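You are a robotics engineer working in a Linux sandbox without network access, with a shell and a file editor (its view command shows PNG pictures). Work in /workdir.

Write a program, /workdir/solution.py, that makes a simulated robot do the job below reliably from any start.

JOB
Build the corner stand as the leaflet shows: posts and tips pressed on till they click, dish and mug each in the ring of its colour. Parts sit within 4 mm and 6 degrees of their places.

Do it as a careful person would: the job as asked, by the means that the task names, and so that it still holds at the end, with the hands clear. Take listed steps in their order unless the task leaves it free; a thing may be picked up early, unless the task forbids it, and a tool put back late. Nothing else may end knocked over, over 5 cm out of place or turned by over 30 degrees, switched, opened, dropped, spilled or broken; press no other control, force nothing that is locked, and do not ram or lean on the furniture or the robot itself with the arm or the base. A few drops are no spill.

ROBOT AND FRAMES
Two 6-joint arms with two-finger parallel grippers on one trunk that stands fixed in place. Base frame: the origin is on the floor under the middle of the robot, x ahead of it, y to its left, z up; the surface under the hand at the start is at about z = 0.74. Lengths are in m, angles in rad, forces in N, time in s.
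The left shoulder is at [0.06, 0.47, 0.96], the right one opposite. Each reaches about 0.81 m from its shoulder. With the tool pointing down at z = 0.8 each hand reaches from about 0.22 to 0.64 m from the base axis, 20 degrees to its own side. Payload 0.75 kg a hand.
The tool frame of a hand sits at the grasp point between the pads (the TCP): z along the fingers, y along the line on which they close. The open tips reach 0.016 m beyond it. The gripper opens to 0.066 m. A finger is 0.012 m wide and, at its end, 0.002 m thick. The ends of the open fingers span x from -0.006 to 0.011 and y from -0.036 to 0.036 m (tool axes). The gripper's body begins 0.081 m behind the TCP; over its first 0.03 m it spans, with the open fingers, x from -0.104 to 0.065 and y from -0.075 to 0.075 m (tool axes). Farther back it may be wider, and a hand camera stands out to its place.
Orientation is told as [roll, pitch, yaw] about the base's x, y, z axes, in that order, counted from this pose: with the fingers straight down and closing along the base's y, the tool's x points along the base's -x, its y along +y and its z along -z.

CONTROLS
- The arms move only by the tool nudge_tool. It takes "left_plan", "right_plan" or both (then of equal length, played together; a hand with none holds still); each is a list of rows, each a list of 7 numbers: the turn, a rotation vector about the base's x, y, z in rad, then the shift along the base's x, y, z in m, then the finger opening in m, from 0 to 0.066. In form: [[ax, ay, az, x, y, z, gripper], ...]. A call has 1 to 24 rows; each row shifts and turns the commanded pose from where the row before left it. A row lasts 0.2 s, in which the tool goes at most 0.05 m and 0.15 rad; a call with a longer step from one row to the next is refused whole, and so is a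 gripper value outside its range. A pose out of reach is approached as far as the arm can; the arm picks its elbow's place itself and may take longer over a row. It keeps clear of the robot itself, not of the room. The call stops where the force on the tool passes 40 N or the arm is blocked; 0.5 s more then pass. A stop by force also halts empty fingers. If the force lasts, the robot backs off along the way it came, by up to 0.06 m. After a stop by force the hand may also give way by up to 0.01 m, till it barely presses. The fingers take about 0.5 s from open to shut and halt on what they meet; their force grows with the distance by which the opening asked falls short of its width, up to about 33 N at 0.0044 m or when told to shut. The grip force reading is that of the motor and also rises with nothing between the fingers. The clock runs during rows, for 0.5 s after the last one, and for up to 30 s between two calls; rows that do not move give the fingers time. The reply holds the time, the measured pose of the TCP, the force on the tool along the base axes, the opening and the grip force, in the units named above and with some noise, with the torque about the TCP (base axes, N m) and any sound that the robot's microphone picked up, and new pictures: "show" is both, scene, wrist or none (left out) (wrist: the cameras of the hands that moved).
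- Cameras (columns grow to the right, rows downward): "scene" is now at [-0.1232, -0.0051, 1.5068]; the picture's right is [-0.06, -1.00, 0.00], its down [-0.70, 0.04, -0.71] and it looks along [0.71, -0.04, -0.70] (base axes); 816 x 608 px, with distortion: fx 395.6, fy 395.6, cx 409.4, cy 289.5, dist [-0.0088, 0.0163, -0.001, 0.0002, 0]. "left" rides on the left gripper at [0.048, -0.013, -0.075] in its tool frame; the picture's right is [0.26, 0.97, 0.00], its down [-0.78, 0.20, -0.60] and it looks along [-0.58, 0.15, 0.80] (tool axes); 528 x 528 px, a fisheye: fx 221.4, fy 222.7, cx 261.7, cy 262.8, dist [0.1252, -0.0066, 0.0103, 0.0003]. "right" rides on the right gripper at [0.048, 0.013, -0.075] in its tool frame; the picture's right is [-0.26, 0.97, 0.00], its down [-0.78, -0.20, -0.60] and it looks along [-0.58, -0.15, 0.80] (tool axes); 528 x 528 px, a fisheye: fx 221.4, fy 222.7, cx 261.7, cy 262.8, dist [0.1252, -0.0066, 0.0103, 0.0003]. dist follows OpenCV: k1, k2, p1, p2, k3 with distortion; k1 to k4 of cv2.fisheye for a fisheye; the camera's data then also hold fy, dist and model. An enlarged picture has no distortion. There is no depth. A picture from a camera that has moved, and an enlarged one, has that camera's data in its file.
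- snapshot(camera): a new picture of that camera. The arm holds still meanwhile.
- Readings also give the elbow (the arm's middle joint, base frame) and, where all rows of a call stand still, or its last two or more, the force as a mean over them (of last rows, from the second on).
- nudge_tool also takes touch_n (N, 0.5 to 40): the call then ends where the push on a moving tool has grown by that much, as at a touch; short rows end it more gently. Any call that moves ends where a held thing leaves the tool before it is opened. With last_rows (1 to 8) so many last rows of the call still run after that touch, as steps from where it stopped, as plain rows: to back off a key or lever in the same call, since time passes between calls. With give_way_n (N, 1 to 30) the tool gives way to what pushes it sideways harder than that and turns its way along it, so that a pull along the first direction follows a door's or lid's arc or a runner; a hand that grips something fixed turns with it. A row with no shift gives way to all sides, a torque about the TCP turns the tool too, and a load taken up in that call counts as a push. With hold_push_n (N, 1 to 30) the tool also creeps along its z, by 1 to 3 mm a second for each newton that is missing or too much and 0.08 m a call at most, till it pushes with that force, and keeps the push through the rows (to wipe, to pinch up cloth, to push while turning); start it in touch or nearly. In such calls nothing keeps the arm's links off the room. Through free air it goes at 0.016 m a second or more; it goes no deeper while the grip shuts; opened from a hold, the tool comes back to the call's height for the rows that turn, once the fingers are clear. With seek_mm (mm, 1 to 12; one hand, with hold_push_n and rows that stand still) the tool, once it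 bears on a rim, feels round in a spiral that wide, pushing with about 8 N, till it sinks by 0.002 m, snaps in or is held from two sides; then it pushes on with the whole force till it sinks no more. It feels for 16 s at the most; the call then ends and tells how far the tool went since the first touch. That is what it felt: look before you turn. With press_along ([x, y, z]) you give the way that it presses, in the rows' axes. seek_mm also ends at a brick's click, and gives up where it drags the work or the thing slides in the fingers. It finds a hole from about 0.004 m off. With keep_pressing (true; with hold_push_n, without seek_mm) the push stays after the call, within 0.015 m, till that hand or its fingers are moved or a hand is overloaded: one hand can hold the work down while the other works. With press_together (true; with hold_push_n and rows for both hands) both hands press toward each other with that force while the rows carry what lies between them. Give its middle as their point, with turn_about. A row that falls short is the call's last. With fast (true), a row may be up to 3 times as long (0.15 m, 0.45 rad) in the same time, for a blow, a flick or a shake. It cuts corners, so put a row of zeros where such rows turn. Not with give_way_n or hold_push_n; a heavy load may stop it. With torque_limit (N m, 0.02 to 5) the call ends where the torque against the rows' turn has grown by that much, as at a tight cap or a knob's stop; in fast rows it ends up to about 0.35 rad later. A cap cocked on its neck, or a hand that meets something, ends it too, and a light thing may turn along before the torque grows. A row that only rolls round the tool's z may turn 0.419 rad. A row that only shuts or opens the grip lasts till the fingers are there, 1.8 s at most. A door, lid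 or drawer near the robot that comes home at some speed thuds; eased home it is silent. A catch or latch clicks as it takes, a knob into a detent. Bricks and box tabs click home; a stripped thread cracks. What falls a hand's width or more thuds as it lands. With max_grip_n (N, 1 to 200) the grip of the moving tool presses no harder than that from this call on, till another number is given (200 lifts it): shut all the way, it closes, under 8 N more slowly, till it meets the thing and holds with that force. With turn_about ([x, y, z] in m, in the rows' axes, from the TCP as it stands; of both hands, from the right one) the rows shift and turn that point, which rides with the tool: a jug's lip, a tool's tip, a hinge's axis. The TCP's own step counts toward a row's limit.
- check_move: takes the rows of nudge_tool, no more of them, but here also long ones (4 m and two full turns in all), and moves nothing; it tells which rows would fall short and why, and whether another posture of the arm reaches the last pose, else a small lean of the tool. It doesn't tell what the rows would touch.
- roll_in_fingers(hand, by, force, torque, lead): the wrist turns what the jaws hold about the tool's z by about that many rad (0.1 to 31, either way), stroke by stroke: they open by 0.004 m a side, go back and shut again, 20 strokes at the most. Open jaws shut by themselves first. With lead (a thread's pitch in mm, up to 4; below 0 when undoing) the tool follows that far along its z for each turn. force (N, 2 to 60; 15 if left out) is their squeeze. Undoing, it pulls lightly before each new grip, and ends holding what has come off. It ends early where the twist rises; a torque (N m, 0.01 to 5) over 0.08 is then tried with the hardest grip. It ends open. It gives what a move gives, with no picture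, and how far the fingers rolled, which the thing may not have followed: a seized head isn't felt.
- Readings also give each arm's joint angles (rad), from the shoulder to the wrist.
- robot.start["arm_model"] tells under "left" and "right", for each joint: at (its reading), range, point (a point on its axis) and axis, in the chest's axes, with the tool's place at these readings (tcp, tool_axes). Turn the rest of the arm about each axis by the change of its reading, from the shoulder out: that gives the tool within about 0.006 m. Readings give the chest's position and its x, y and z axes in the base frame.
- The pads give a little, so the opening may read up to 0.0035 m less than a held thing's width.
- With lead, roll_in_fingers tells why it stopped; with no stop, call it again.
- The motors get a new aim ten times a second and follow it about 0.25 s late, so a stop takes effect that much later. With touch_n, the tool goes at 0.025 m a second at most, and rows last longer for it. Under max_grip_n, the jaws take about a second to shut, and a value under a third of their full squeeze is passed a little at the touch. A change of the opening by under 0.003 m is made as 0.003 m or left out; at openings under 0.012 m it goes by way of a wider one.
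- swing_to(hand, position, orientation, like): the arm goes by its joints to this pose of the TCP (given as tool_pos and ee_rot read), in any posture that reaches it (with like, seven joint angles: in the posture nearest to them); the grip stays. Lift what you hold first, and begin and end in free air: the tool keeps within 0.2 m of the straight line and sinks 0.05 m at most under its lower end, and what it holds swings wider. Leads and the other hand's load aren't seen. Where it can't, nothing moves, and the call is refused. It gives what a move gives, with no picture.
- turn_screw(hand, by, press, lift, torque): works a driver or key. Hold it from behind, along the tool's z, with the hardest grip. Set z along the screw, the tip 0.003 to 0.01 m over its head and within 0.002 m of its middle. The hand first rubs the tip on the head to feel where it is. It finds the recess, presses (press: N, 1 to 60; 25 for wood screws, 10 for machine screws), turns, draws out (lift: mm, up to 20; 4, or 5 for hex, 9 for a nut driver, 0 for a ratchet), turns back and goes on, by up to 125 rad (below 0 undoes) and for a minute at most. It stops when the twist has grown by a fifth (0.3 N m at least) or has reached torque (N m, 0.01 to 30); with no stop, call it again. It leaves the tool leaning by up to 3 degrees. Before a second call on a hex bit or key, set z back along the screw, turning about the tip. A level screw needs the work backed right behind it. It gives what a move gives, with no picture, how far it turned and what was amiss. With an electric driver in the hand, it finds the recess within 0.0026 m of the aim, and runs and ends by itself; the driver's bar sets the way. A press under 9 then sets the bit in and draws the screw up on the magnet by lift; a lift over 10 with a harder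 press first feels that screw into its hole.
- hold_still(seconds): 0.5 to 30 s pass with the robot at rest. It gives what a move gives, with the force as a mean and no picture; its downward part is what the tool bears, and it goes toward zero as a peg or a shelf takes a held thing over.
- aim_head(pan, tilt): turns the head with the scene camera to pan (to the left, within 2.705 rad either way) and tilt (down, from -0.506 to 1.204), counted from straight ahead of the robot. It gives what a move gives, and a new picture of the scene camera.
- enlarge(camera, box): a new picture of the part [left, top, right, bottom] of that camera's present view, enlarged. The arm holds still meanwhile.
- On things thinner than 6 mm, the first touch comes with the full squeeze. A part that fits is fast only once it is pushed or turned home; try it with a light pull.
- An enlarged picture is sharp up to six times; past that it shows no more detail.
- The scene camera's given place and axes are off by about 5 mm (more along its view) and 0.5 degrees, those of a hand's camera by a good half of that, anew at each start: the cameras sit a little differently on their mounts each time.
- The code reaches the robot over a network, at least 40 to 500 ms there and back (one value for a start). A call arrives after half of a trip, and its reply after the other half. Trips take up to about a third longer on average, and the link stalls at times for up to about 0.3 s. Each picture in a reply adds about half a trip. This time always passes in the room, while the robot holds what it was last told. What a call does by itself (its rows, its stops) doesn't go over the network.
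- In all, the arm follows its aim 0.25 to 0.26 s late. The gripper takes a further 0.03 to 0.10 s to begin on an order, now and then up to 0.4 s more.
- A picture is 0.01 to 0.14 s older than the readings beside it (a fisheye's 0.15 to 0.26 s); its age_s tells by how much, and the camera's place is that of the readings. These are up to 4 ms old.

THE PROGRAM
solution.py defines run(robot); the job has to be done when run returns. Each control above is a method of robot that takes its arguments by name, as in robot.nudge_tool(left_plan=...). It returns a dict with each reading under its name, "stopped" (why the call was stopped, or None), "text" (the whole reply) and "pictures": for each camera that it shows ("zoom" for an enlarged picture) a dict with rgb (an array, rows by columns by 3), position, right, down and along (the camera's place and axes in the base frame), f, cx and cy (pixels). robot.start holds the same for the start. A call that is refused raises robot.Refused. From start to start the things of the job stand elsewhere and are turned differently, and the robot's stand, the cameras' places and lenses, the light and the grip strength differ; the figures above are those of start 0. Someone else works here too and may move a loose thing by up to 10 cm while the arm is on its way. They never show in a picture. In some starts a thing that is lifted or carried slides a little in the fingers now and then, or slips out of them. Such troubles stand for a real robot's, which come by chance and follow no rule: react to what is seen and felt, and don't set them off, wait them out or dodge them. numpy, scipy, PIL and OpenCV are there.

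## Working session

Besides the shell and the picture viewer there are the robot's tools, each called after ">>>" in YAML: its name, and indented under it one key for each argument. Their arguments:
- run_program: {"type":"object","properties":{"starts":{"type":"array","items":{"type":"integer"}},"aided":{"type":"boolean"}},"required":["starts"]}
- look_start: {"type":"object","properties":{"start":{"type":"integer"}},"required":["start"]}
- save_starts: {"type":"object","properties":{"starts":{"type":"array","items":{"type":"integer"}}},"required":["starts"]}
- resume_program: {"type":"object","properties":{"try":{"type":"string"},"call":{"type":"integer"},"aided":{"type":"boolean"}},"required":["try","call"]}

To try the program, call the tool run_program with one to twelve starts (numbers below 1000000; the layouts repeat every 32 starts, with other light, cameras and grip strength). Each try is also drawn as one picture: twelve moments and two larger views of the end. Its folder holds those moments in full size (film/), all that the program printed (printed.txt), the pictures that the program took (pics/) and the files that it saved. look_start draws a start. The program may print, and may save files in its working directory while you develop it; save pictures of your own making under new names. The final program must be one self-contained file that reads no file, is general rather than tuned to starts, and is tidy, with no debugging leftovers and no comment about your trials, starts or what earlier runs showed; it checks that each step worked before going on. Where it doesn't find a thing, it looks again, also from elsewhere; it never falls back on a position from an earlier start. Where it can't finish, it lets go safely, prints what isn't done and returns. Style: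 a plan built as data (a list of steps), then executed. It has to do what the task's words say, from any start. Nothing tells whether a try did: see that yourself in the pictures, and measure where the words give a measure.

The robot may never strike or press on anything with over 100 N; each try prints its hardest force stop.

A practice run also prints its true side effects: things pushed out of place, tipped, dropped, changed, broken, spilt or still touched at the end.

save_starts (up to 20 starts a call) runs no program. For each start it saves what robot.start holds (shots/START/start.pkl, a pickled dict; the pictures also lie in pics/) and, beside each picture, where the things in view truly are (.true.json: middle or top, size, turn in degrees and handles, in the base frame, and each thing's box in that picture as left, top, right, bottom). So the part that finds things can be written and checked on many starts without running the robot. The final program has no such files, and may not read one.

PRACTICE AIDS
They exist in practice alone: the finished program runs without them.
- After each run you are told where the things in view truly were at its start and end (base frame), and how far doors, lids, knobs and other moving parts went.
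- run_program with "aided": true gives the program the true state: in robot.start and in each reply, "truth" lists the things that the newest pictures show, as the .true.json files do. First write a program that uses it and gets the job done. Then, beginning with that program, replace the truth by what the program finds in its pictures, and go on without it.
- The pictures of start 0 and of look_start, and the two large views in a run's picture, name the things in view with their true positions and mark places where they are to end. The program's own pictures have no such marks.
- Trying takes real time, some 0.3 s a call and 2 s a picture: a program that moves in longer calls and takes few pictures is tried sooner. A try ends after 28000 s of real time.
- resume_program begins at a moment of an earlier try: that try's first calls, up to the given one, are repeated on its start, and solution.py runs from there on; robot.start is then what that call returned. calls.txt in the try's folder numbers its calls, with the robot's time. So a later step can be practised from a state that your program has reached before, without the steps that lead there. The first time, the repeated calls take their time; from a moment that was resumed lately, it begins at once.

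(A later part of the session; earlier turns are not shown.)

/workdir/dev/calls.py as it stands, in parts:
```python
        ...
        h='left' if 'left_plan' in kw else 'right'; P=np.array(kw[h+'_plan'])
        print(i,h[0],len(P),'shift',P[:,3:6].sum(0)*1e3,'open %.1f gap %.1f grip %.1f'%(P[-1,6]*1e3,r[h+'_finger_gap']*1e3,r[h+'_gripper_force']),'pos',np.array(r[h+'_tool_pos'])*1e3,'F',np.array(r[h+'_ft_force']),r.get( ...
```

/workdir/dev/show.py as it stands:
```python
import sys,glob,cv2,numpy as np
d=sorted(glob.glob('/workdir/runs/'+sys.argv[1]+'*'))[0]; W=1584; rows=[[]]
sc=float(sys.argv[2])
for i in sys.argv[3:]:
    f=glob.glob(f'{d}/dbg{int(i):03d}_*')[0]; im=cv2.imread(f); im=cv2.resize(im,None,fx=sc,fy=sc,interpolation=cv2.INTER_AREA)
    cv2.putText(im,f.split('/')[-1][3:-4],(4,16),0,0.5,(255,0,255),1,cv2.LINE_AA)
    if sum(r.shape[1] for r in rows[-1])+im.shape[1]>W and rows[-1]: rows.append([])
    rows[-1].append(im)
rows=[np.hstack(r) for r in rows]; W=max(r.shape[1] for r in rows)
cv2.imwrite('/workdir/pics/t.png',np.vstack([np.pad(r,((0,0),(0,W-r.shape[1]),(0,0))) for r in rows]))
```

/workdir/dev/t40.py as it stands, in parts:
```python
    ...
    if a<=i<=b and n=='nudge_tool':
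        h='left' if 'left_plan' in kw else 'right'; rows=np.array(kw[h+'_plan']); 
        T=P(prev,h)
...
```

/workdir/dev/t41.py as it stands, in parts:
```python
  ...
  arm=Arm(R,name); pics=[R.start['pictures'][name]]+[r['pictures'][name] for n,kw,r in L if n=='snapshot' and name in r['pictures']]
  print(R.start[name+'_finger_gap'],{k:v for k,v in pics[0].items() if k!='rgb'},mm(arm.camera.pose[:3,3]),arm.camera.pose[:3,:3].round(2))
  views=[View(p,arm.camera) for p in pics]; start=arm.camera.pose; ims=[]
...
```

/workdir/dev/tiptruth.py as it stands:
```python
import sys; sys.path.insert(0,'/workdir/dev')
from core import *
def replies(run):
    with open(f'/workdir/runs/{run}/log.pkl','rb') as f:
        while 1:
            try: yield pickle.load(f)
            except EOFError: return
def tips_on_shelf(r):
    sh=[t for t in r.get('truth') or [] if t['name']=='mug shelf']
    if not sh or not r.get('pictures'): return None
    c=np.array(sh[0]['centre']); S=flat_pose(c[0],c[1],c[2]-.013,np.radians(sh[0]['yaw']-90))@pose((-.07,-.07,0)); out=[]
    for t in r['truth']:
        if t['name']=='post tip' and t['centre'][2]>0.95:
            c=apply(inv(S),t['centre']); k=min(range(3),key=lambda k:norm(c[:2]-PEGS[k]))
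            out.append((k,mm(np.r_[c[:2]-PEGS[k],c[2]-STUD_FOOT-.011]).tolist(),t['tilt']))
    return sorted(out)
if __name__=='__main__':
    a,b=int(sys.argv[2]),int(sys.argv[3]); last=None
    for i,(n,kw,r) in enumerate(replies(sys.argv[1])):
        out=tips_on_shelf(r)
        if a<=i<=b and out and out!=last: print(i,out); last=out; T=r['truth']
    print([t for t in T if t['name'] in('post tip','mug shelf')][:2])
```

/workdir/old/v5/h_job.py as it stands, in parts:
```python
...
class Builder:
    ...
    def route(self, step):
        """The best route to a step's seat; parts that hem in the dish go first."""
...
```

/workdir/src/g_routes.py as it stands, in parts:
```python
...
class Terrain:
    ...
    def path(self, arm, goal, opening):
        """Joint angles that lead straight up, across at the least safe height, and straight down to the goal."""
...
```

View /workdir/pics/t.png

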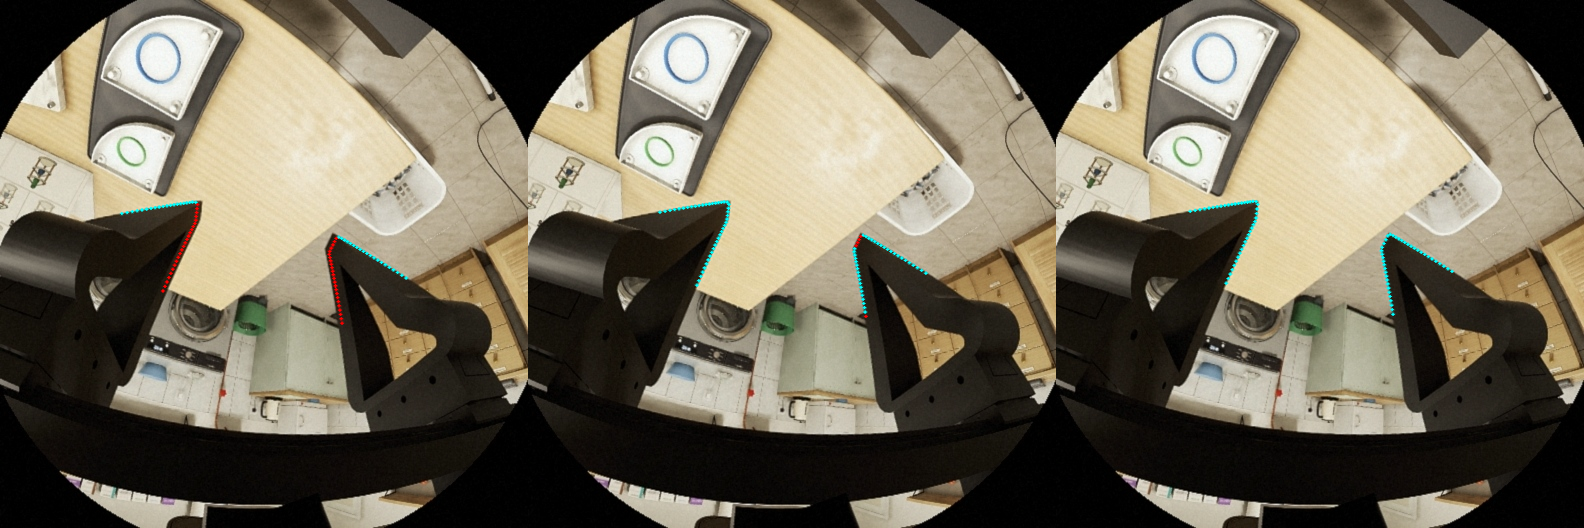

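```bash
cd /workdir; grep -v LAG runs/040_start2042/dev.log | sed -n '/ROUTE dish/,$p' | head -32 | cut -c1-200;  grep -v LAG runs/040_start2022/dev.log | sed -n '/ROUTE dish/,$p' | head -14 | cut -c1-200
```

```text
234  763 ROUTE dish on the x right cost 1.8 lean 0.75 w3 [ 0.598 -0.174  0.745] [ 0.28 -0.34  0.86  0.95  0.81 -1.57]
240  780   look#33 q [0.76 0.83] hand [ 0.1 -0.2  0.3  0.1 -0.3 -0. ]  part [-0.9  0.9  0. ] err [-0.1  0.4 -0.5] tilt 0
243  786   look#34 q [0.83 0.87] hand [ 0.1  0.  -0.2  0.1 -0.1 -0.1]  part [-0.4  0.8 -0. ] err [-0.4  0.8 -0.5] tilt 0
248  792   grasp miss [-0.9  0.2  0.2  0.1  0.2  0.1]
249  794 PRINT Trouble: the fingers did not close on the dish
259  812 ROUTE dish on the x right cost 2.6 lean 0.75 w3 [ 0.596 -0.175  0.745] [ 0.27 -0.27  0.71  0.85  1.22 -1.86]
263  822   look#35 q [0.82 0.84] hand [-2.5  0.7  0.1 -0.2  0.2  0.1]  part [ 0.1  0.8 -0. ] err [ 0.2  0.3 -0.5] tilt 0
266  826   look#36 q [0.74 0.88] hand [-0.9  0.4 -0.2  0.1 -0.2 -0.2]  part [-0.7  0.7 -0. ] err [-0.4  0.6 -0.5] tilt 0
269  830   grasp miss [ 0.8 -0.3  0.9 -0.1  0.1 -0. ]
270  832 PRINT Trouble: the fingers did not close on the dish
280  851 ROUTE dish on the x right cost 2.9 lean 0.80 w3 [ 0.597 -0.178  0.745] [ 0.3  -0.45  1.12  1.2   0.54 -1.65]
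284  861   look#37 q [0.79 0.82] hand [-2.9  0.9 -0.3  0.1  0.   0.3]  part [ 1.   0.7 -0. ] err [ 0.6  0.5 -0.5] tilt 0
287  865   look#38 q [0.79 0.89] hand [-0.5  0.3 -0.4  0.1 -0.2 -0.2]  part [-0.5  0.5  0. ] err [ 0.4  1.1 -0.5] tilt 0
291  869   grasp miss [ 0.7  0.3  0.1  0.5  0.1 -0.8]
292  871 PRINT Trouble: the fingers did not close on the dish
302  890 ROUTE dish on the x right cost 3.3 lean 0.70 w3 [ 0.598 -0.18   0.745] [ 0.36 -0.51  1.2   0.92  0.32 -1.16]
306  899   look#39 q [0.84 0.91] hand [-2.2  0.8  0.1 -0.  -0.   0.2]  part [ 1.1  0.3 -0. ] err [ 0.8 -1.  -0.5] tilt 0
309  903   look#40 q [0.8  0.83] hand [-0.1 -0.2 -0.3  0.   0.   0. ]  part [-0.2  0.6  0. ] err [ 0.9 -0.2 -0.5] tilt 0
311  905   grasp miss [ 0.2 -0.4  0.4 -0.1  0.2  0.1]
312  907 PRINT Trouble: the fingers did not close on the dish
322  926 ROUTE dish on the x right cost 3.0 lean 0.70 w3 [ 0.599 -0.182  0.745] [ 0.56 -0.54  1.26 -0.98  0.4   1.44]
326  936   look#41 q [0.89 0.86] hand [-0.7  1.  -0.9 -0.1 -0.2 -0.1]  part [ 1.9 -0.2 -0. ] err [ 1.3  0.1 -0.5] tilt 0
329  940   look#42 q [0.89 0.85] hand [-0.6  0.7  0.2 -0.1 -0.3 -0.2]  part [-0.2  1.   0. ] err [ 1.1  1.1 -0.5] tilt 0
332  943   grasp miss [ 0.1  0.2  0.2  0.  -0.  -0.1]
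333  945 PRINT Trouble: the fingers did not close on the dish
343  964 ROUTE dish on the x right cost 3.7 lean 0.95 w3 [ 0.599 -0.183  0.745] [ 0.23 -0.35  0.99  1.2   1.02 -2.02]
347  974   look#43 q [0.78 0.85] hand [-2.2  0.8  0.1  0.1 -0.   0.1]  part [0.1 0.6 0. ] err [ 0.2 -0.9 -0.5] tilt 0
350  978   look#44 q [0.81 0.88] hand [-0.4  0.5 -0.1 -0.  -0.  -0.1]  part [-0.3  1.   0. ] err [-0.2  0.5 -0.5] tilt 0
355  987   grasp miss [ 1.6  0.4  3.   0.3 -0.6  0.4]
356  989 PRINT Trouble: the fingers did not close on the dish
366 1010 ROUTE dish on the x right cost 4.0 lean 0.95 w3 [ 0.596 -0.189  0.745] [ 0.25 -0.44  1.2   1.57  0.6  -2.04]
370 1020   look#45 q [0.78 0.84] hand [-1.1  0.6  0.2  0.  -0.1  0.1]  part [0.3 0.8 0. ] err [-0.3 -0.4 -0.5] tilt 0
231  758 ROUTE dish on the x left cost 4.2 lean 0.90 w3 [ 0.582 -0.015  0.745] [-0.87 -0.19  0.63  0.8   0.38 -1.  ]
234  764   look#33 q [0.83 0.93] hand [-0.1 -0.3 -1.7 -0.3 -0.4  0. ]  part [0.3 0.4 0. ] err [ 0.7 -1.1 -0.5] tilt 0
237  769   look#34 q [0.65 0.75] hand [ 0.4 -0.9  0.1  0.1 -0.2  0.1]  part [ 1.6 -1.   0. ] err [ 2.3 -2.1 -0.5] tilt 0
244  780   grasp miss [0.9 0.3 0.7 0.2 0.3 0.3]
245  783 PRINT Trouble: the fingers did not close on the dish
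255  800 ROUTE dish on the x left cost 6.1 lean 0.85 w3 [ 0.58  -0.015  0.745] [-0.87 -0.2   0.6   0.64  0.43 -0.84]
259  811   look#35 q [0.75 0.89] hand [ 0.1 -0.6 -1.6  0.1 -0.5  0.1]  part [ 0.4 -0.4 -0. ] err [ 0.5 -1.5 -0.5] tilt 0
262  814   look#36 q [0.64 0.72] hand [ 0.3 -0.5  0.6 -0.  -0.1  0.1]  part [ 1.  -0.8  0. ] err [ 1.5 -2.3 -0.5] tilt 0
265  819   grasp miss [-0.4  0.9  0.6  0.3 -0.1 -0.4]
267  825  deliver seat [0.451 0.189 0.859] gap 4.4 [-0.35 -0.56  0.9  -0.62  1.78  2.24]
272  840   look#37 q [0.73 0.68] hand [ 1.1  0.8  0.  -0.2 -0.2 -0.2]  inhand [ -4.1  -1.5  -3.6  -2.8 -12.    0.1] err [ 1.3 -0.3  0.3] tilt 14
276  849   look#38 q [0.74 0.75] hand [ 0.2  0.3 -0.4 -0.2  0.4  0.1]  inhand [-0.4  0.1 -0.3 -0.4 -0.9 -0. ] err [0.7 0.3 0.4] tilt 2
280  856   look#39 q [0.75 0.76] hand [-0.1 -0.1 -0.  -0.  -0.   0. ]  inhand [ 0.  -0.1 -0.   0.1 -0.1 -0.2] err [1.3 0.4 0.1] tilt 1
285  865   hover [-0.2 -0.   9.6  0.  -0.1 -0.1]
```

>>> save_starts:
  starts: [3000,3001,3002,3003,3004,3005,3006,3007,3008,3009,3010,3011,3012,3013,3014,3015,3016,3017,3018,3019]

```text
shots/3000: start.pkl, pics/000_scene.true.json, pics/000_right.true.json, pics/000_left.true.json
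shots/3001: start.pkl, pics/000_scene.true.json, pics/000_right.true.json, pics/000_left.true.json
shots/3002: start.pkl, pics/000_scene.true.json, pics/000_right.true.json, pics/000_left.true.json
shots/3003: start.pkl, pics/000_scene.true.json, pics/000_right.true.json, pics/000_left.true.json
shots/3004: start.pkl, pics/000_scene.true.json, pics/000_right.true.json, pics/000_left.true.json
shots/3005: start.pkl, pics/000_scene.true.json, pics/000_right.true.json, pics/000_left.true.json
shots/3006: start.pkl, pics/000_scene.true.json, pics/000_right.true.json, pics/000_left.true.json
shots/3007: start.pkl, pics/000_scene.true.json, pics/000_right.true.json, pics/000_left.true.json
shots/3008: start.pkl, pics/000_scene.true.json, pics/000_right.true.json, pics/000_left.true.json
shots/3009: start.pkl, pics/000_scene.true.json, pics/000_right.true.json, pics/000_left.true.json
shots/3010: start.pkl, pics/000_scene.true.json, pics/000_right.true.json, pics/000_left.true.json
shots/3011: start.pkl, pics/000_scene.true.json, pics/000_right.true.json, pics/000_left.true.json
shots/3012: start.pkl, pics/000_scene.true.json, pics/000_right.true.json, pics/000_left.true.json
shots/3013: start.pkl, pics/000_scene.true.json, pics/000_right.true.json, pics/000_left.true.json
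shots/3014: start.pkl, pics/000_scene.true.json, pics/000_right.true.json, pics/000_left.true.json
shots/3015: start.pkl, pics/000_scene.true.json, pics/000_right.true.json, pics/000_left.true.json
shots/3016: start.pkl, pics/000_scene.true.json, pics/000_right.true.json, pics/000_left.true.json
shots/3017: start.pkl, pics/000_scene.true.json, pics/000_right.true.json, pics/000_left.true.json
shots/3018: start.pkl, pics/000_scene.true.json, pics/000_right.true.json, pics/000_left.true.json
shots/3019: start.pkl, pics/000_scene.true.json, pics/000_right.true.json, pics/000_left.true.json
```

```bash
cd /workdir; cat > dev/t42.py <<'EOF'
"""gap readings after each grip, with the route"""
import sys,re; sys.path.insert(0,'/workdir/dev')
from tiptruth import *
for d in sorted(g for a in sys.argv[2:] for g in glob.glob('/workdir/runs/'+a+'*')):
    run=d.split('/')[-1]
    if not os.path.exists(d+'/dev.log'): continue
    want={}; route=None
    for l in open(d+'/dev.log'):
        if 'ROUTE' in l: route=l.split()
        if 'grasp miss' in l and sys.argv[1] in route[3]: want[int(l.split()[0])+1]=route
    out=[]
    for i,(n,kw,r) in enumerate(replies(run)):
        if i in want:
            t=want[i]; h='left' if 'left_plan' in kw else 'right'; k=t.index('lean'); out.append('%s %s l%s gap %.1f F%.0f'%(h[0],t[k+2],t[k+1],r[h+'_finger_gap']*1e3,r[h+'_gripper_force']))
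        if want and i>max(want): break
    print(run,' | '.join(out))
EOF
python3 dev/t42.py dish 040 038 036; python3 dev/t42.py soap 040 038; python3 dev/show.py 040_start2042 0.7 34 36 38 40 42 44
```

```text
036_start1 r w3 l0.60 gap 4.3 F29
036_start17 r w3 l0.40 gap 3.7 F33 | l w3 l0.30 gap 2.8 F33
036_start20 
036_start26 r w3 l0.75 gap 5.3 F33
036_start29 r w3 l0.70 gap 4.7 F27
036_start3 l w3 l0.70 gap 5.2 F28
036_start30 r w3 l0.50 gap 3.4 F33 | l w3 l0.45 gap 3.7 F33
036_start5 r w3 l0.40 gap 3.4 F33 | l w3 l0.05 gap 3.1 F34
038_start12 r w3 l0.65 gap 5.5 F30
038_start13 r w3 l0.50 gap 4.7 F30
038_start17 r w3 l0.40 gap 3.7 F33 | l w3 l0.30 gap 2.5 F33
038_start2 r w3 l0.40 gap 3.6 F31
038_start20 r w3 l0.60 gap 4.9 F33 | l w3 l0.15 gap 3.4 F33
038_start22 r w3 l0.65 gap 4.7 F33
038_start7 r w3 l0.45 gap 4.0 F24
038_start9 r w3 l0.75 gap 4.5 F28
040_start1019 
040_start2019 l w3 l0.70 gap 5.3 F31
040_start2022 l w3 l0.90 gap 6.4 F30 | l w3 l0.85 gap 4.6 F30
040_start2027 r w3 l0.60 gap 3.9 F33
040_start2042 r w3 l0.75 gap 7.5 F25 | r w3 l0.75 gap 6.5 F25 | r w3 l0.80 gap 7.3 F25 | r w3 l0.70 gap 6.8 F25 | r w3 l0.70 gap 6.0 F25 | r w3 l0.95 gap 7.8 F26 | r w3 l0.95 gap 8.1 F25 | r w3 l0.70 gap 6.5 F25 | r w3 l0.75 gap 6.0 F25 | r w3 l0.80 gap 6.8 F25 | r w3 l0.70 gap 6.0 F25 | r w3 l0.70 gap 6.2 F25 | r w3 l0.95 gap 7.8 F25
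040_start2043 r w3 l0.35 gap 2.8 F33 | l w3 l0.10 gap 3.5 F33
040_start2046 
040_start2047 r w3 l0.50 gap 3.4 F29
038_start12 l w3 l0.10 gap 2.2 F30
038_start13 l w3 l0.00 gap 2.3 F32
038_start17 l w3 l0.00 gap 2.3 F33
038_start2 l w3 l0.20 gap 2.1 F31
038_start20 l w3 l0.00 gap 2.3 F33
038_start22 l w3 l0.10 gap 2.2 F33
038_start7 l w3 l0.00 gap 2.2 F24
038_start9 l w3 l0.10 gap 2.2 F27
040_start1019 
040_start2019 l w3 l0.00 gap 2.2 F31
040_start2022 l w3 l0.10 gap 2.2 F30
040_start2027 l w3 l0.00 gap 2.3 F33
040_start2042 l w3 l0.00 gap 2.3 F25
040_start2043 l w3 l0.10 gap 11.2 F0 | l w3 l0.20 gap 3.5 F33
040_start2046 
040_start2047 l w3 l0.10 gap 2.3 F29
```

View /workdir/pics/t.png

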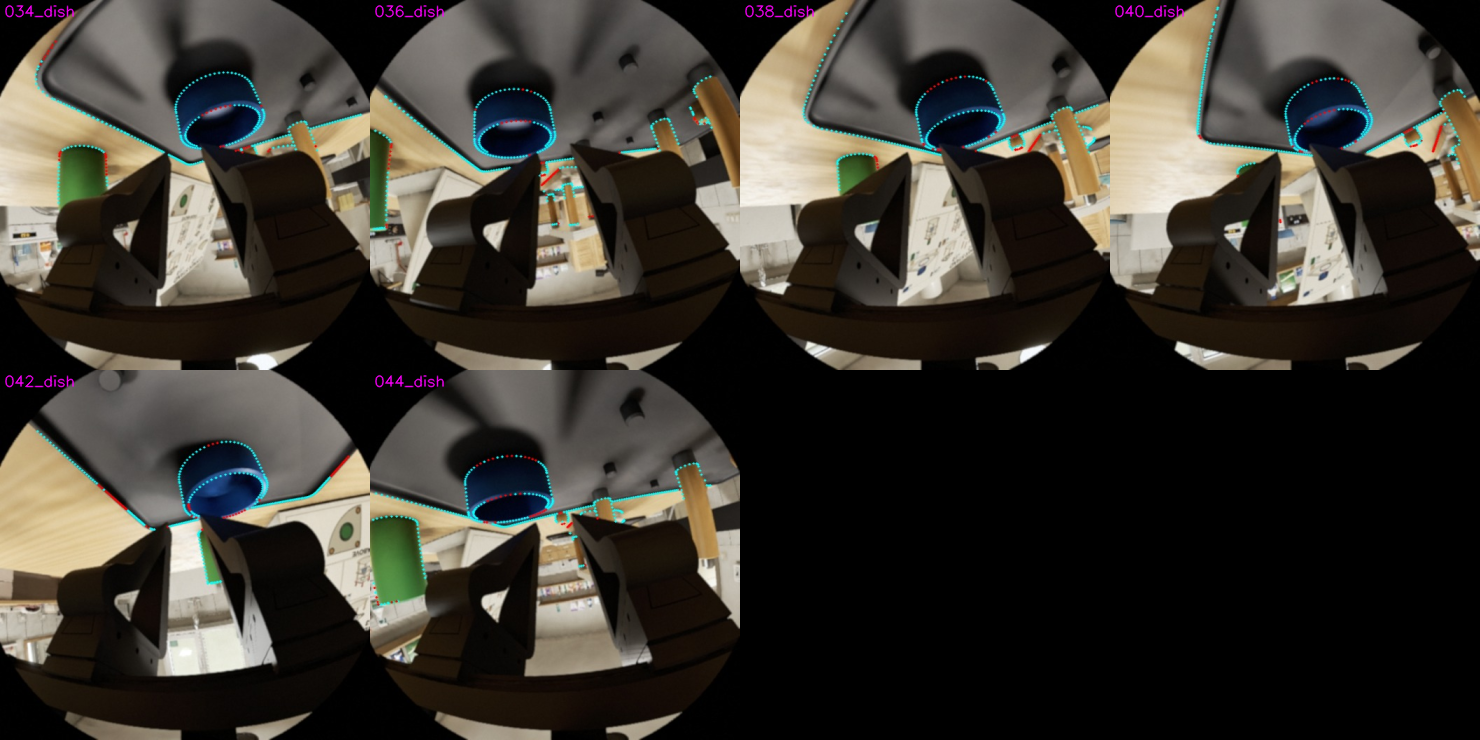

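```bash
cd /workdir; ls; wc -l src/*.py; nproc
```

```text
dev
old
pics
runs
shots
solution.py
src
start0
    96 src/a_geom.py
   190 src/b_solids.py
   119 src/c_shapes.py
   314 src/d_vision.py
   248 src/e_arm.py
   355 src/f_scene.py
   263 src/g_routes.py
   484 src/h_job.py
  2069 total
2
```

```bash
cd /workdir; cat src/f_scene.py
```

```text
# ----------------------------------------------------------------------------
# What is where
# ----------------------------------------------------------------------------

REACH_LOW, REACH_HIGH = np.array([0.17, -0.7]), np.array([0.87, 0.85])
CAMERA_DOUBT, ON_PEG_DOUBT = spread(0.005, 0.01), spread(0.0006, 0.06, height=0.002)
LOOK_ALIKES = [("tray",), ("leaflet",), FLAT, ("post",), ("mug",), ("dish",), ("tip",)]
SEEN, PLAIN, EXACT = 0.35, 0.55, 0.75  # the likeness of a thing that is there, is plain to see, and is well placed


def attitudes_of(kind):
    """Lists of the ways in which a thing may rest, the usual ones first."""
    if kind == "tray":
        return [upright(kind, 60)[:30]]
    if kind == "leaflet":
        return [about(Z, np.linspace(-0.4, 0.4, 11))]
    if kind not in ROUND:
        return [upright(kind, 40)]
    if kind == "tip":
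        return [[pose(), *lying(kind, 12)], [spun(Thing(kind, pose()), (0, np.pi, 0))]]
    return [[pose()]] + ([lying(kind, 32)] if kind in LYING_RADIUS else [])


def sliding(thing, shift):
    """The covariance of a thing that may have slid on what it rests on; a lying post may have an end on something."""
    rise = shift / 2 if thing.kind == "post" and thing.lies else 1e-5
    yaw = 1e-5 if thing.kind in ROUND and not thing.lies else shift / thing.size
    return spread(shift, rise / thing.size, rise, yaw)


def spun(thing, rotation):
    """A thing's pose after a turn about its middle."""
    return pose(thing.centre, turn(rotation)) @ pose(-thing.centre) @ thing.pose


def overlapping(low, high, count):
    """Some spans that overlap and together reach from low to high."""
    marks = np.linspace(low, high, 2 * count + 2)
    return zip(marks[0::2], marks[3::2])


def overlaps(thing, others):
    """Whether a thing would stand where one of the others is."""
    spots = thing.centre[:2] + thing.size * DISC
    spots = spots[heights([thing], spots)[1] >= 0]
    return (heights(others, spots)[0] > thing.corners[:, Z].min() + 0.004).mean() > 0.08


class Scene:
    """The things on the table, as the cameras have seen them."""

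    def __init__(self, robot, arms):
        self.robot, self.arms = robot, arms
        self.table = Thing("table", pose((0.4, 0.08, TABLE_TOP)))
        self.things = [self.table]
        self.head = Rig(camera_pose(robot.start["pictures"]["scene"]))
        self.floors = [("table", "tray")]  # the kinds of things on which a round part may rest
        self.doubted = []  # places at which a hand's camera did not show what was expected
        self.witness = None  # an arm whose camera is pointed at the other's work

    @property
    def bodies(self):
        """The things and the arms."""
        return self.things + [body for arm in self.arms for body in (arm.hand, arm.limbs)]

    def of_kind(self, *kinds):
        return [thing for thing in self.things if thing.kind in kinds]

    def loose(self, *kinds):
        return [thing for thing in self.of_kind(*kinds) if not thing.holder]

    def missing(self, kind):
        return STOCK[kind] - len(self.of_kind(kind))

    def work_area(self):
        """The near right and the far left corner of the part of the table that the arms can reach."""
        corners = self.table.corners[:, :2]
        return np.maximum(corners.min(0) + 0.01, REACH_LOW), np.minimum(corners.max(0) - 0.01, REACH_HIGH)

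    def in_work_area(self, points):
        low, high = self.work_area()
        return ((points[:, :2] > low) & (points[:, :2] < high)).all(1)

    def aim_head(self):
        x, y, z = np.r_[np.mean(self.work_area(), axis=0), TABLE_TOP] - self.head.pose[:3, 3]
        reply = self.robot.aim_head(pan=float(np.arctan2(y, x)), tilt=float(np.arctan2(-z, np.hypot(x, y))))
        self.head.pose = camera_pose(reply["pictures"]["scene"])

    def view(self, arm=None, points=None):
        """A new picture by an arm's camera or else the head's, enlarged round some points if they are given."""
        camera, *carrier = (arm.name, arm.hand, arm.camera.pose) if arm else ("scene", self.head)
        if points is None:
            reply = self.robot.snapshot(camera=camera)
        else:
            whole = View(self.robot.start["pictures"][camera], *carrier)
            pixels = whole.project(points)
            size = whole.size * np.clip((np.ptp(pixels, axis=0) / whole.size).max() * 1.1, 1 / 6, 0.9)
            corner = np.clip((pixels.min(0) + pixels.max(0) - size) / 2, 0, whole.size - size)
            reply = self.robot.enlarge(camera=camera, box=[int(side) for side in (*corner, *(corner + size))])
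        for listener in self.arms:
            listener.listen(reply)
        return View(reply["pictures"][camera if points is None else "zoom"], *carrier)

    def calibrate_camera(self, arm):
        """Finds how the camera sits on the hand, from where it shows the open fingertips."""
        pictures = [self.robot.start["pictures"][arm.name], self.robot.snapshot(camera=arm.name)["pictures"][arm.name]]
        views = [View(picture, arm.camera) for picture in pictures]
        fingers = Thing("fingers", pose(), fingertips(OPEN, "finger"))
        things = [fingers, Thing("backdrop", pose(), [box((-5, 5), (-5, 5), (0.3, 0.4), "paper")])]
        start, doubt = arm.camera.pose, spread(0.003, 0.004)
        hunt(views, things, [fingers], arm.camera, doubt)
        fit(views, things, [fingers], {arm.camera: doubt / 4}, (4, 3, 3), {arm.camera: start})
        LOG("camera", arm.name, twist_between(start, arm.camera.pose), likeness(views, things, [fingers]))

    def landmarks(self):
        return [thing for thing in self.of_kind(*STOCK) if thing.kind != "leaflet" and not thing.in_hand]

    def refine(self, views, head_doubt):
        """Lays all known things on the head's pictures, and so finds how the head truly stands."""
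        landmarks = self.landmarks()
        fit(views, self.bodies, landmarks,
            {self.head: head_doubt, **{thing: sliding(thing, 0.01) for thing in landmarks if not thing.holder}})

    def survey(self, zoom=1):
        """Checks from the head that every thing is where it was, and looks for those that are not."""
        tiles = itertools.product(*map(overlapping, *self.work_area(), (zoom, 4 * zoom)))
        views = [self.view(), *[self.view(points=level(list(itertools.product(*tile)), TABLE_TOP)) for tile in tiles]]
        if self.landmarks():
            self.follow_flat_parts(views)
            self.refine(views, CAMERA_DOUBT / 25)
        for thing in filter(self.is_free, self.landmarks()):
            quality, share = self.sighting(views, thing)
            LOG("recheck", thing, quality, share)
            if quality < (1.3 * SEEN if thing.kind == "tray" else SEEN / 2) and share > 0.4:
                self.things.remove(thing)
        self.search(views)

    def follow_flat_parts(self, views):
        """Finds the base, with all that is on it, and the loose shelves again if they do not fit the views well."""
        for flat, shifts in itertools.product(self.loose(*FLAT), [(0.01,), (0.02, 0.007), (0.05, 0.015)]):
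            parts = [thing for thing in self.things if thing.moves_with(flat)]
            before, best = flat.pose, likeness(views, self.bodies, parts)[0]
            if best < EXACT:
                for shift in shifts:
                    hunt(views[:1] if shift > 0.02 else views, self.bodies, parts, flat, sliding(flat, shift))
                fit(views, self.bodies, parts, {flat: sliding(flat, 0.004)}, (5, 3))
                LOG("follow", flat.kind, shifts, best, likeness(views, self.bodies, parts)[0], twist_between(before, flat.pose))
                others = [other for other in self.loose(*FLAT) if other is not flat]
                if likeness(views, self.bodies, parts)[0] < best + 0.05 or overlaps(flat, others):
                    move_body(flat, twist_between(flat.pose, before), self.things)

    def sighting(self, views, thing):
        """The likeness of a thing to these views, and the share of its outline that nothing hides."""
        bodies = self.bodies + [thing] * (thing not in self.things)
        quality, count = likeness(views, bodies, [thing])
        quality *= colouring(max(views, key=lambda view: view.detail(thing.centre)), bodies, thing)
        return quality, count / (likeness(views, [self.table, thing], [thing])[1] + 1)

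    def search(self, views):
        """Looks in these views for the things whose places are not known."""
        from_head = views[0].rig is self.head
        for kinds in LOOK_ALIKES if from_head else LOOK_ALIKES[2:]:
            floors = self.floors if kinds[0] in ROUND else [("table",)] if "tray" in kinds else self.floors[:1]
            for attitudes in attitudes_of(kinds[0]):
                if not any(map(self.missing, kinds)):
                    break

                def guess(scanned):
                    return [thing for floor in floors
                            for thing in self.guesses(kinds, attitudes, self.of_kind(*floor), scanned)]

                shown, guesses = views, guess(views[1:] if from_head and kinds[0] in ROUND else views[:1])
                if from_head and "tip" in kinds and self.arms:
                    shown = self.close_ups(guesses)
                    guesses = guess(shown)
                self.find(kinds, shown, guesses)
                if from_head and kinds[0] in ("tray", "base"):
                    self.refine(views, CAMERA_DOUBT)
                if "tray" in kinds:
                    self.settle_trays()

    def settle_trays(self):
        """Places the table by the trays, and forgets the parts that were taken to rest lower than a tray's floor."""
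        trays = self.of_kind("tray")
        if not self.missing("tray"):
            self.table.pose = pose(np.mean([tray.place for tray in trays], axis=0))
        for part in self.loose(*PARTS):
            if self.is_free(part) and overlaps(part, trays):
                self.things.remove(part)

    def is_free(self, thing):
        """Whether a thing is not clicked fast and carries nothing."""
        return not thing.fast and not any(other.holder is thing for other in self.things)

    def close_ups(self, things):
        views = []
        for thing in things:
            if not any(view.shows(view.project(thing.centre), 60) for view in views):
                views.append(self.view(points=thing.centre[None]))
        return views

    def guesses(self, kinds, attitudes, floors, views):
        """Things at the poses at which a quick scan of the views finds their outline best."""
        kind, count = kinds[0], 2 * sum(map(self.missing, kinds)) + 4
        scanned = [guess for view in views
                   for guess in scan(view, self.bodies, floors, kind, attitudes, self.in_work_area)]
        chosen, places = [], 0
        for score, frame in sorted(scanned, key=lambda guess: -guess[0]):
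            thing = Thing(kind, frame)
            near = [other for other in chosen if norm(other.centre - thing.centre) < 0.35 * thing.size + 0.005]
            if places == count or score < SEEN / 2:
                break
            if (len(near) < 4 and all(norm(twist_between(other.pose, frame)[3:]) > 0.7 for other in near)
                    and (kind not in ROUND or self.in_work_area(thing.corners).all())):
                chosen.append(thing)
                places += not near
        return chosen

    def find(self, kinds, views, guesses):
        """Adds the best matches among some guesses for the missing things of kinds that have the same outline."""
        candidates = [Thing(kind, guess.pose) for guess in guesses for kind in kinds if self.missing(kind)]
        for thing in candidates:
            self.slide_to_fit(views, thing)

        def merit(thing):
            others = self.of_kind("tray") if thing.kind == "tray" else self.of_kind(*PARTS, "leaflet")
            if not self.missing(thing.kind) or overlaps(thing, others):
                return 0
            quality, share = self.sighting(views, thing)
            return quality * min(1, 2 * share) * 0.6 ** self.doubts(thing)

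        while candidates:
            merits = {thing: merit(thing) for thing in candidates}
            best = max(merits, key=merits.get)
            LOG("found", best.kind, merits[best], best, False, sorted(merits.values())[::-1])
            if merits[best] < (0.7 * SEEN if best.kind == "tray" else SEEN):
                return
            self.things.append(best)
            candidates = [thing for thing in candidates if thing is not best and merits[thing] > SEEN / 2]

    def slide_to_fit(self, views, thing, arm=None):
        """Slides a resting thing, or one that an arm holds, to where it fits the views best; gives its likeness."""
        bodies = self.bodies + [thing] * (thing not in self.things)
        doubt = arm.looseness if arm else functools.partial(sliding, thing)
        hunt(views, bodies, [thing], thing, doubt(0.002 + 0.06 * thing.size), 0.25)
        fit(views, bodies, [thing], {thing: doubt(0.004)}, (5, 3))
        return likeness(views, bodies, [thing])[0]

    def choose_way_round(self, views, part, other_ways, arm=None):
        """Takes a part to be another way round than thought, if that fits the views clearly better."""
        fits = []
        for frame in [part.pose, *other_ways]:
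            part.pose = frame
            fits.append((self.slide_to_fit(views, part, arm), part.pose))
        LOG("ways", np.round([fitted[0] for fitted in fits], 2))
        best = max(fits, key=lambda fitted: fitted[0])
        part.pose = (best if best[0] > max(fits[0][0] + 0.1, PLAIN) else fits[0])[1]

    def doubts(self, thing):
        return sum(norm(thing.centre - place) < 0.008 for place in self.doubted)

    def doubt(self, thing):
        """Notes that a thing may not be where it was seen; a small one on the table is then looked for anew."""
        self.doubted.append(thing.centre)
        if thing.kind in ROUND and not thing.holder and thing.corners[:, Z].min() < TABLE_TOP + 0.01:
            self.things.remove(thing)

    def look(self, arm, part=None, support=None, reach=0.35):
        """Finds from an arm's camera where its hand truly is, and where the things within some reach of it are.

        The part is the one that the hand is about to take, holds or has let go. Unless it stands on the table,
        the head's camera and the witness look at it from other sides.
        """
        arm.rest()
        if self.witness not in (None, arm):
            self.witness.read(arm.reply)  # an arm at rest keeps sinking
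        views = [self.view(arm)]
        landmarks = [thing for thing in self.landmarks() if norm(thing.centre - views[0].eye) < reach + thing.size]
        starts = {body: body.pose for body in (self.head, *self.bodies)}
        priors = {arm.hand: arm.doubt(), **{thing: sliding(thing, 0.0015) for thing in landmarks if not thing.holder}}
        hunt(views, self.bodies, landmarks, arm.hand, 2 * arm.doubt())
        if part and (support or part.in_hand or part.lies):
            corners = np.vstack([thing.corners for thing in (part, support) if thing])
            for other in [None] + [self.witness] * bool(self.witness):
                views.append(self.view(other, corners))
                priors[views[-1].rig] = other.doubt() if other else CAMERA_DOUBT / 10
            if support and support.holder:
                priors[support] = sliding(support, 0.0005)
            fit(views, self.bodies, [thing for thing in landmarks if thing is not part], priors, (6,), starts)
        if part:
            priors[part] = self.hunt_held(views, arm) if part.in_hand else self.hunt_resting(views, part, support)
        subjects = landmarks + [part] * (part not in (None, *landmarks))
        doubts = fit(views, self.bodies, subjects, priors,
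                     starts={body: frame for body, frame in starts.items() if body is not part})
        LOG("look", self, arm, part, views, subjects, starts,
            (likeness(views[:1], self.bodies, landmarks)[0], likeness(views, self.bodies, [part])[0] if part else 1))
        unseen = self.unseen(views, landmarks, part, support)
        # What is only seen in passing keeps the place that the head found for it.
        updated = [] if unseen else [arm.hand, part, support and support.root]
        for body, frame in starts.items():
            if body is self.head or not any(body.moves_with(other) for other in updated):
                body.pose = frame
        if unseen:
            raise Trouble(f"the {arm.name} camera does not show the {unseen} where expected")
        arm.learn(doubts[arm.hand] + spread(0.0004, 0.002))
        if part and part.pose[:3, Z] @ starts[part][:3, Z] < 0.9:
            raise Trouble(f"the {part.kind} is another way round")
        return views

    def hunt_held(self, views, arm):
        """Finds a held part again if it has slid in the fingers, and gives the covariance of its pose."""
        part, slide = arm.held, 0.001
        for reach in (0.003, 0.01):
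            expected, before = part.pose, likeness(views, self.bodies, [part])[0]
            if reach > 0.003 and before > SEEN:
                break
            hunt(views, self.bodies, [part], part, arm.looseness(reach))
            if likeness(views, self.bodies, [part])[0] > before + 0.15:
                slide = 0.003
            else:
                part.pose = expected
        if part.kind == "tip" and likeness(views, self.bodies, [part])[0] < 0.6:
            self.choose_way_round(views, part, [spun(part, k * np.pi / 2 * arm.pose[:3, Y]) for k in (1, 2, 3)], arm)
        return arm.looseness(slide)

    def hunt_resting(self, views, part, support):
        """Finds a resting part, and which way round a lying one is; gives the covariance of its pose."""
        doubt = ON_PEG_DOUBT if part.holder else spread(0.002, 0.03) if support else sliding(part, 0.004)
        hunt(views, self.bodies, [part], part, doubt)
        if part.kind == "tip" and not support:
            floor = part.centre - (LYING_RADIUS["tip"] if part.lies else part.middle[Z]) * UP
            self.choose_way_round(views, part, pose(floor) @ np.concatenate(attitudes_of("tip")))
        elif part.lies:
            self.choose_way_round(views, part, [spun(part, np.pi * UP)])
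        return doubt

    def unseen(self, views, landmarks, part, support):
        """Names what the views ought to show and do not; away from the table the other parts do not matter."""
        quality, count = likeness(views[:1], self.bodies, [thing for thing in landmarks
                                                           if not support or thing.root is support.root])
        if quality < SEEN and (count > 40 or not support):
            return "things near it"
        others = [thing for thing in landmarks if not (support or thing.holder or self.doubts(thing))]
        for thing in filter(None, [part, support, *others]):
            quality, count = likeness(views, self.bodies, [thing])
            if thing is part:
                gone = quality < (SEEN / 2 if support or part.in_hand else SEEN)
            else:
                gone = count > 40 and quality < (SEEN if thing is support else SEEN / 4)
            if gone:
                self.doubt(thing)
                return thing.kind
        return None
```

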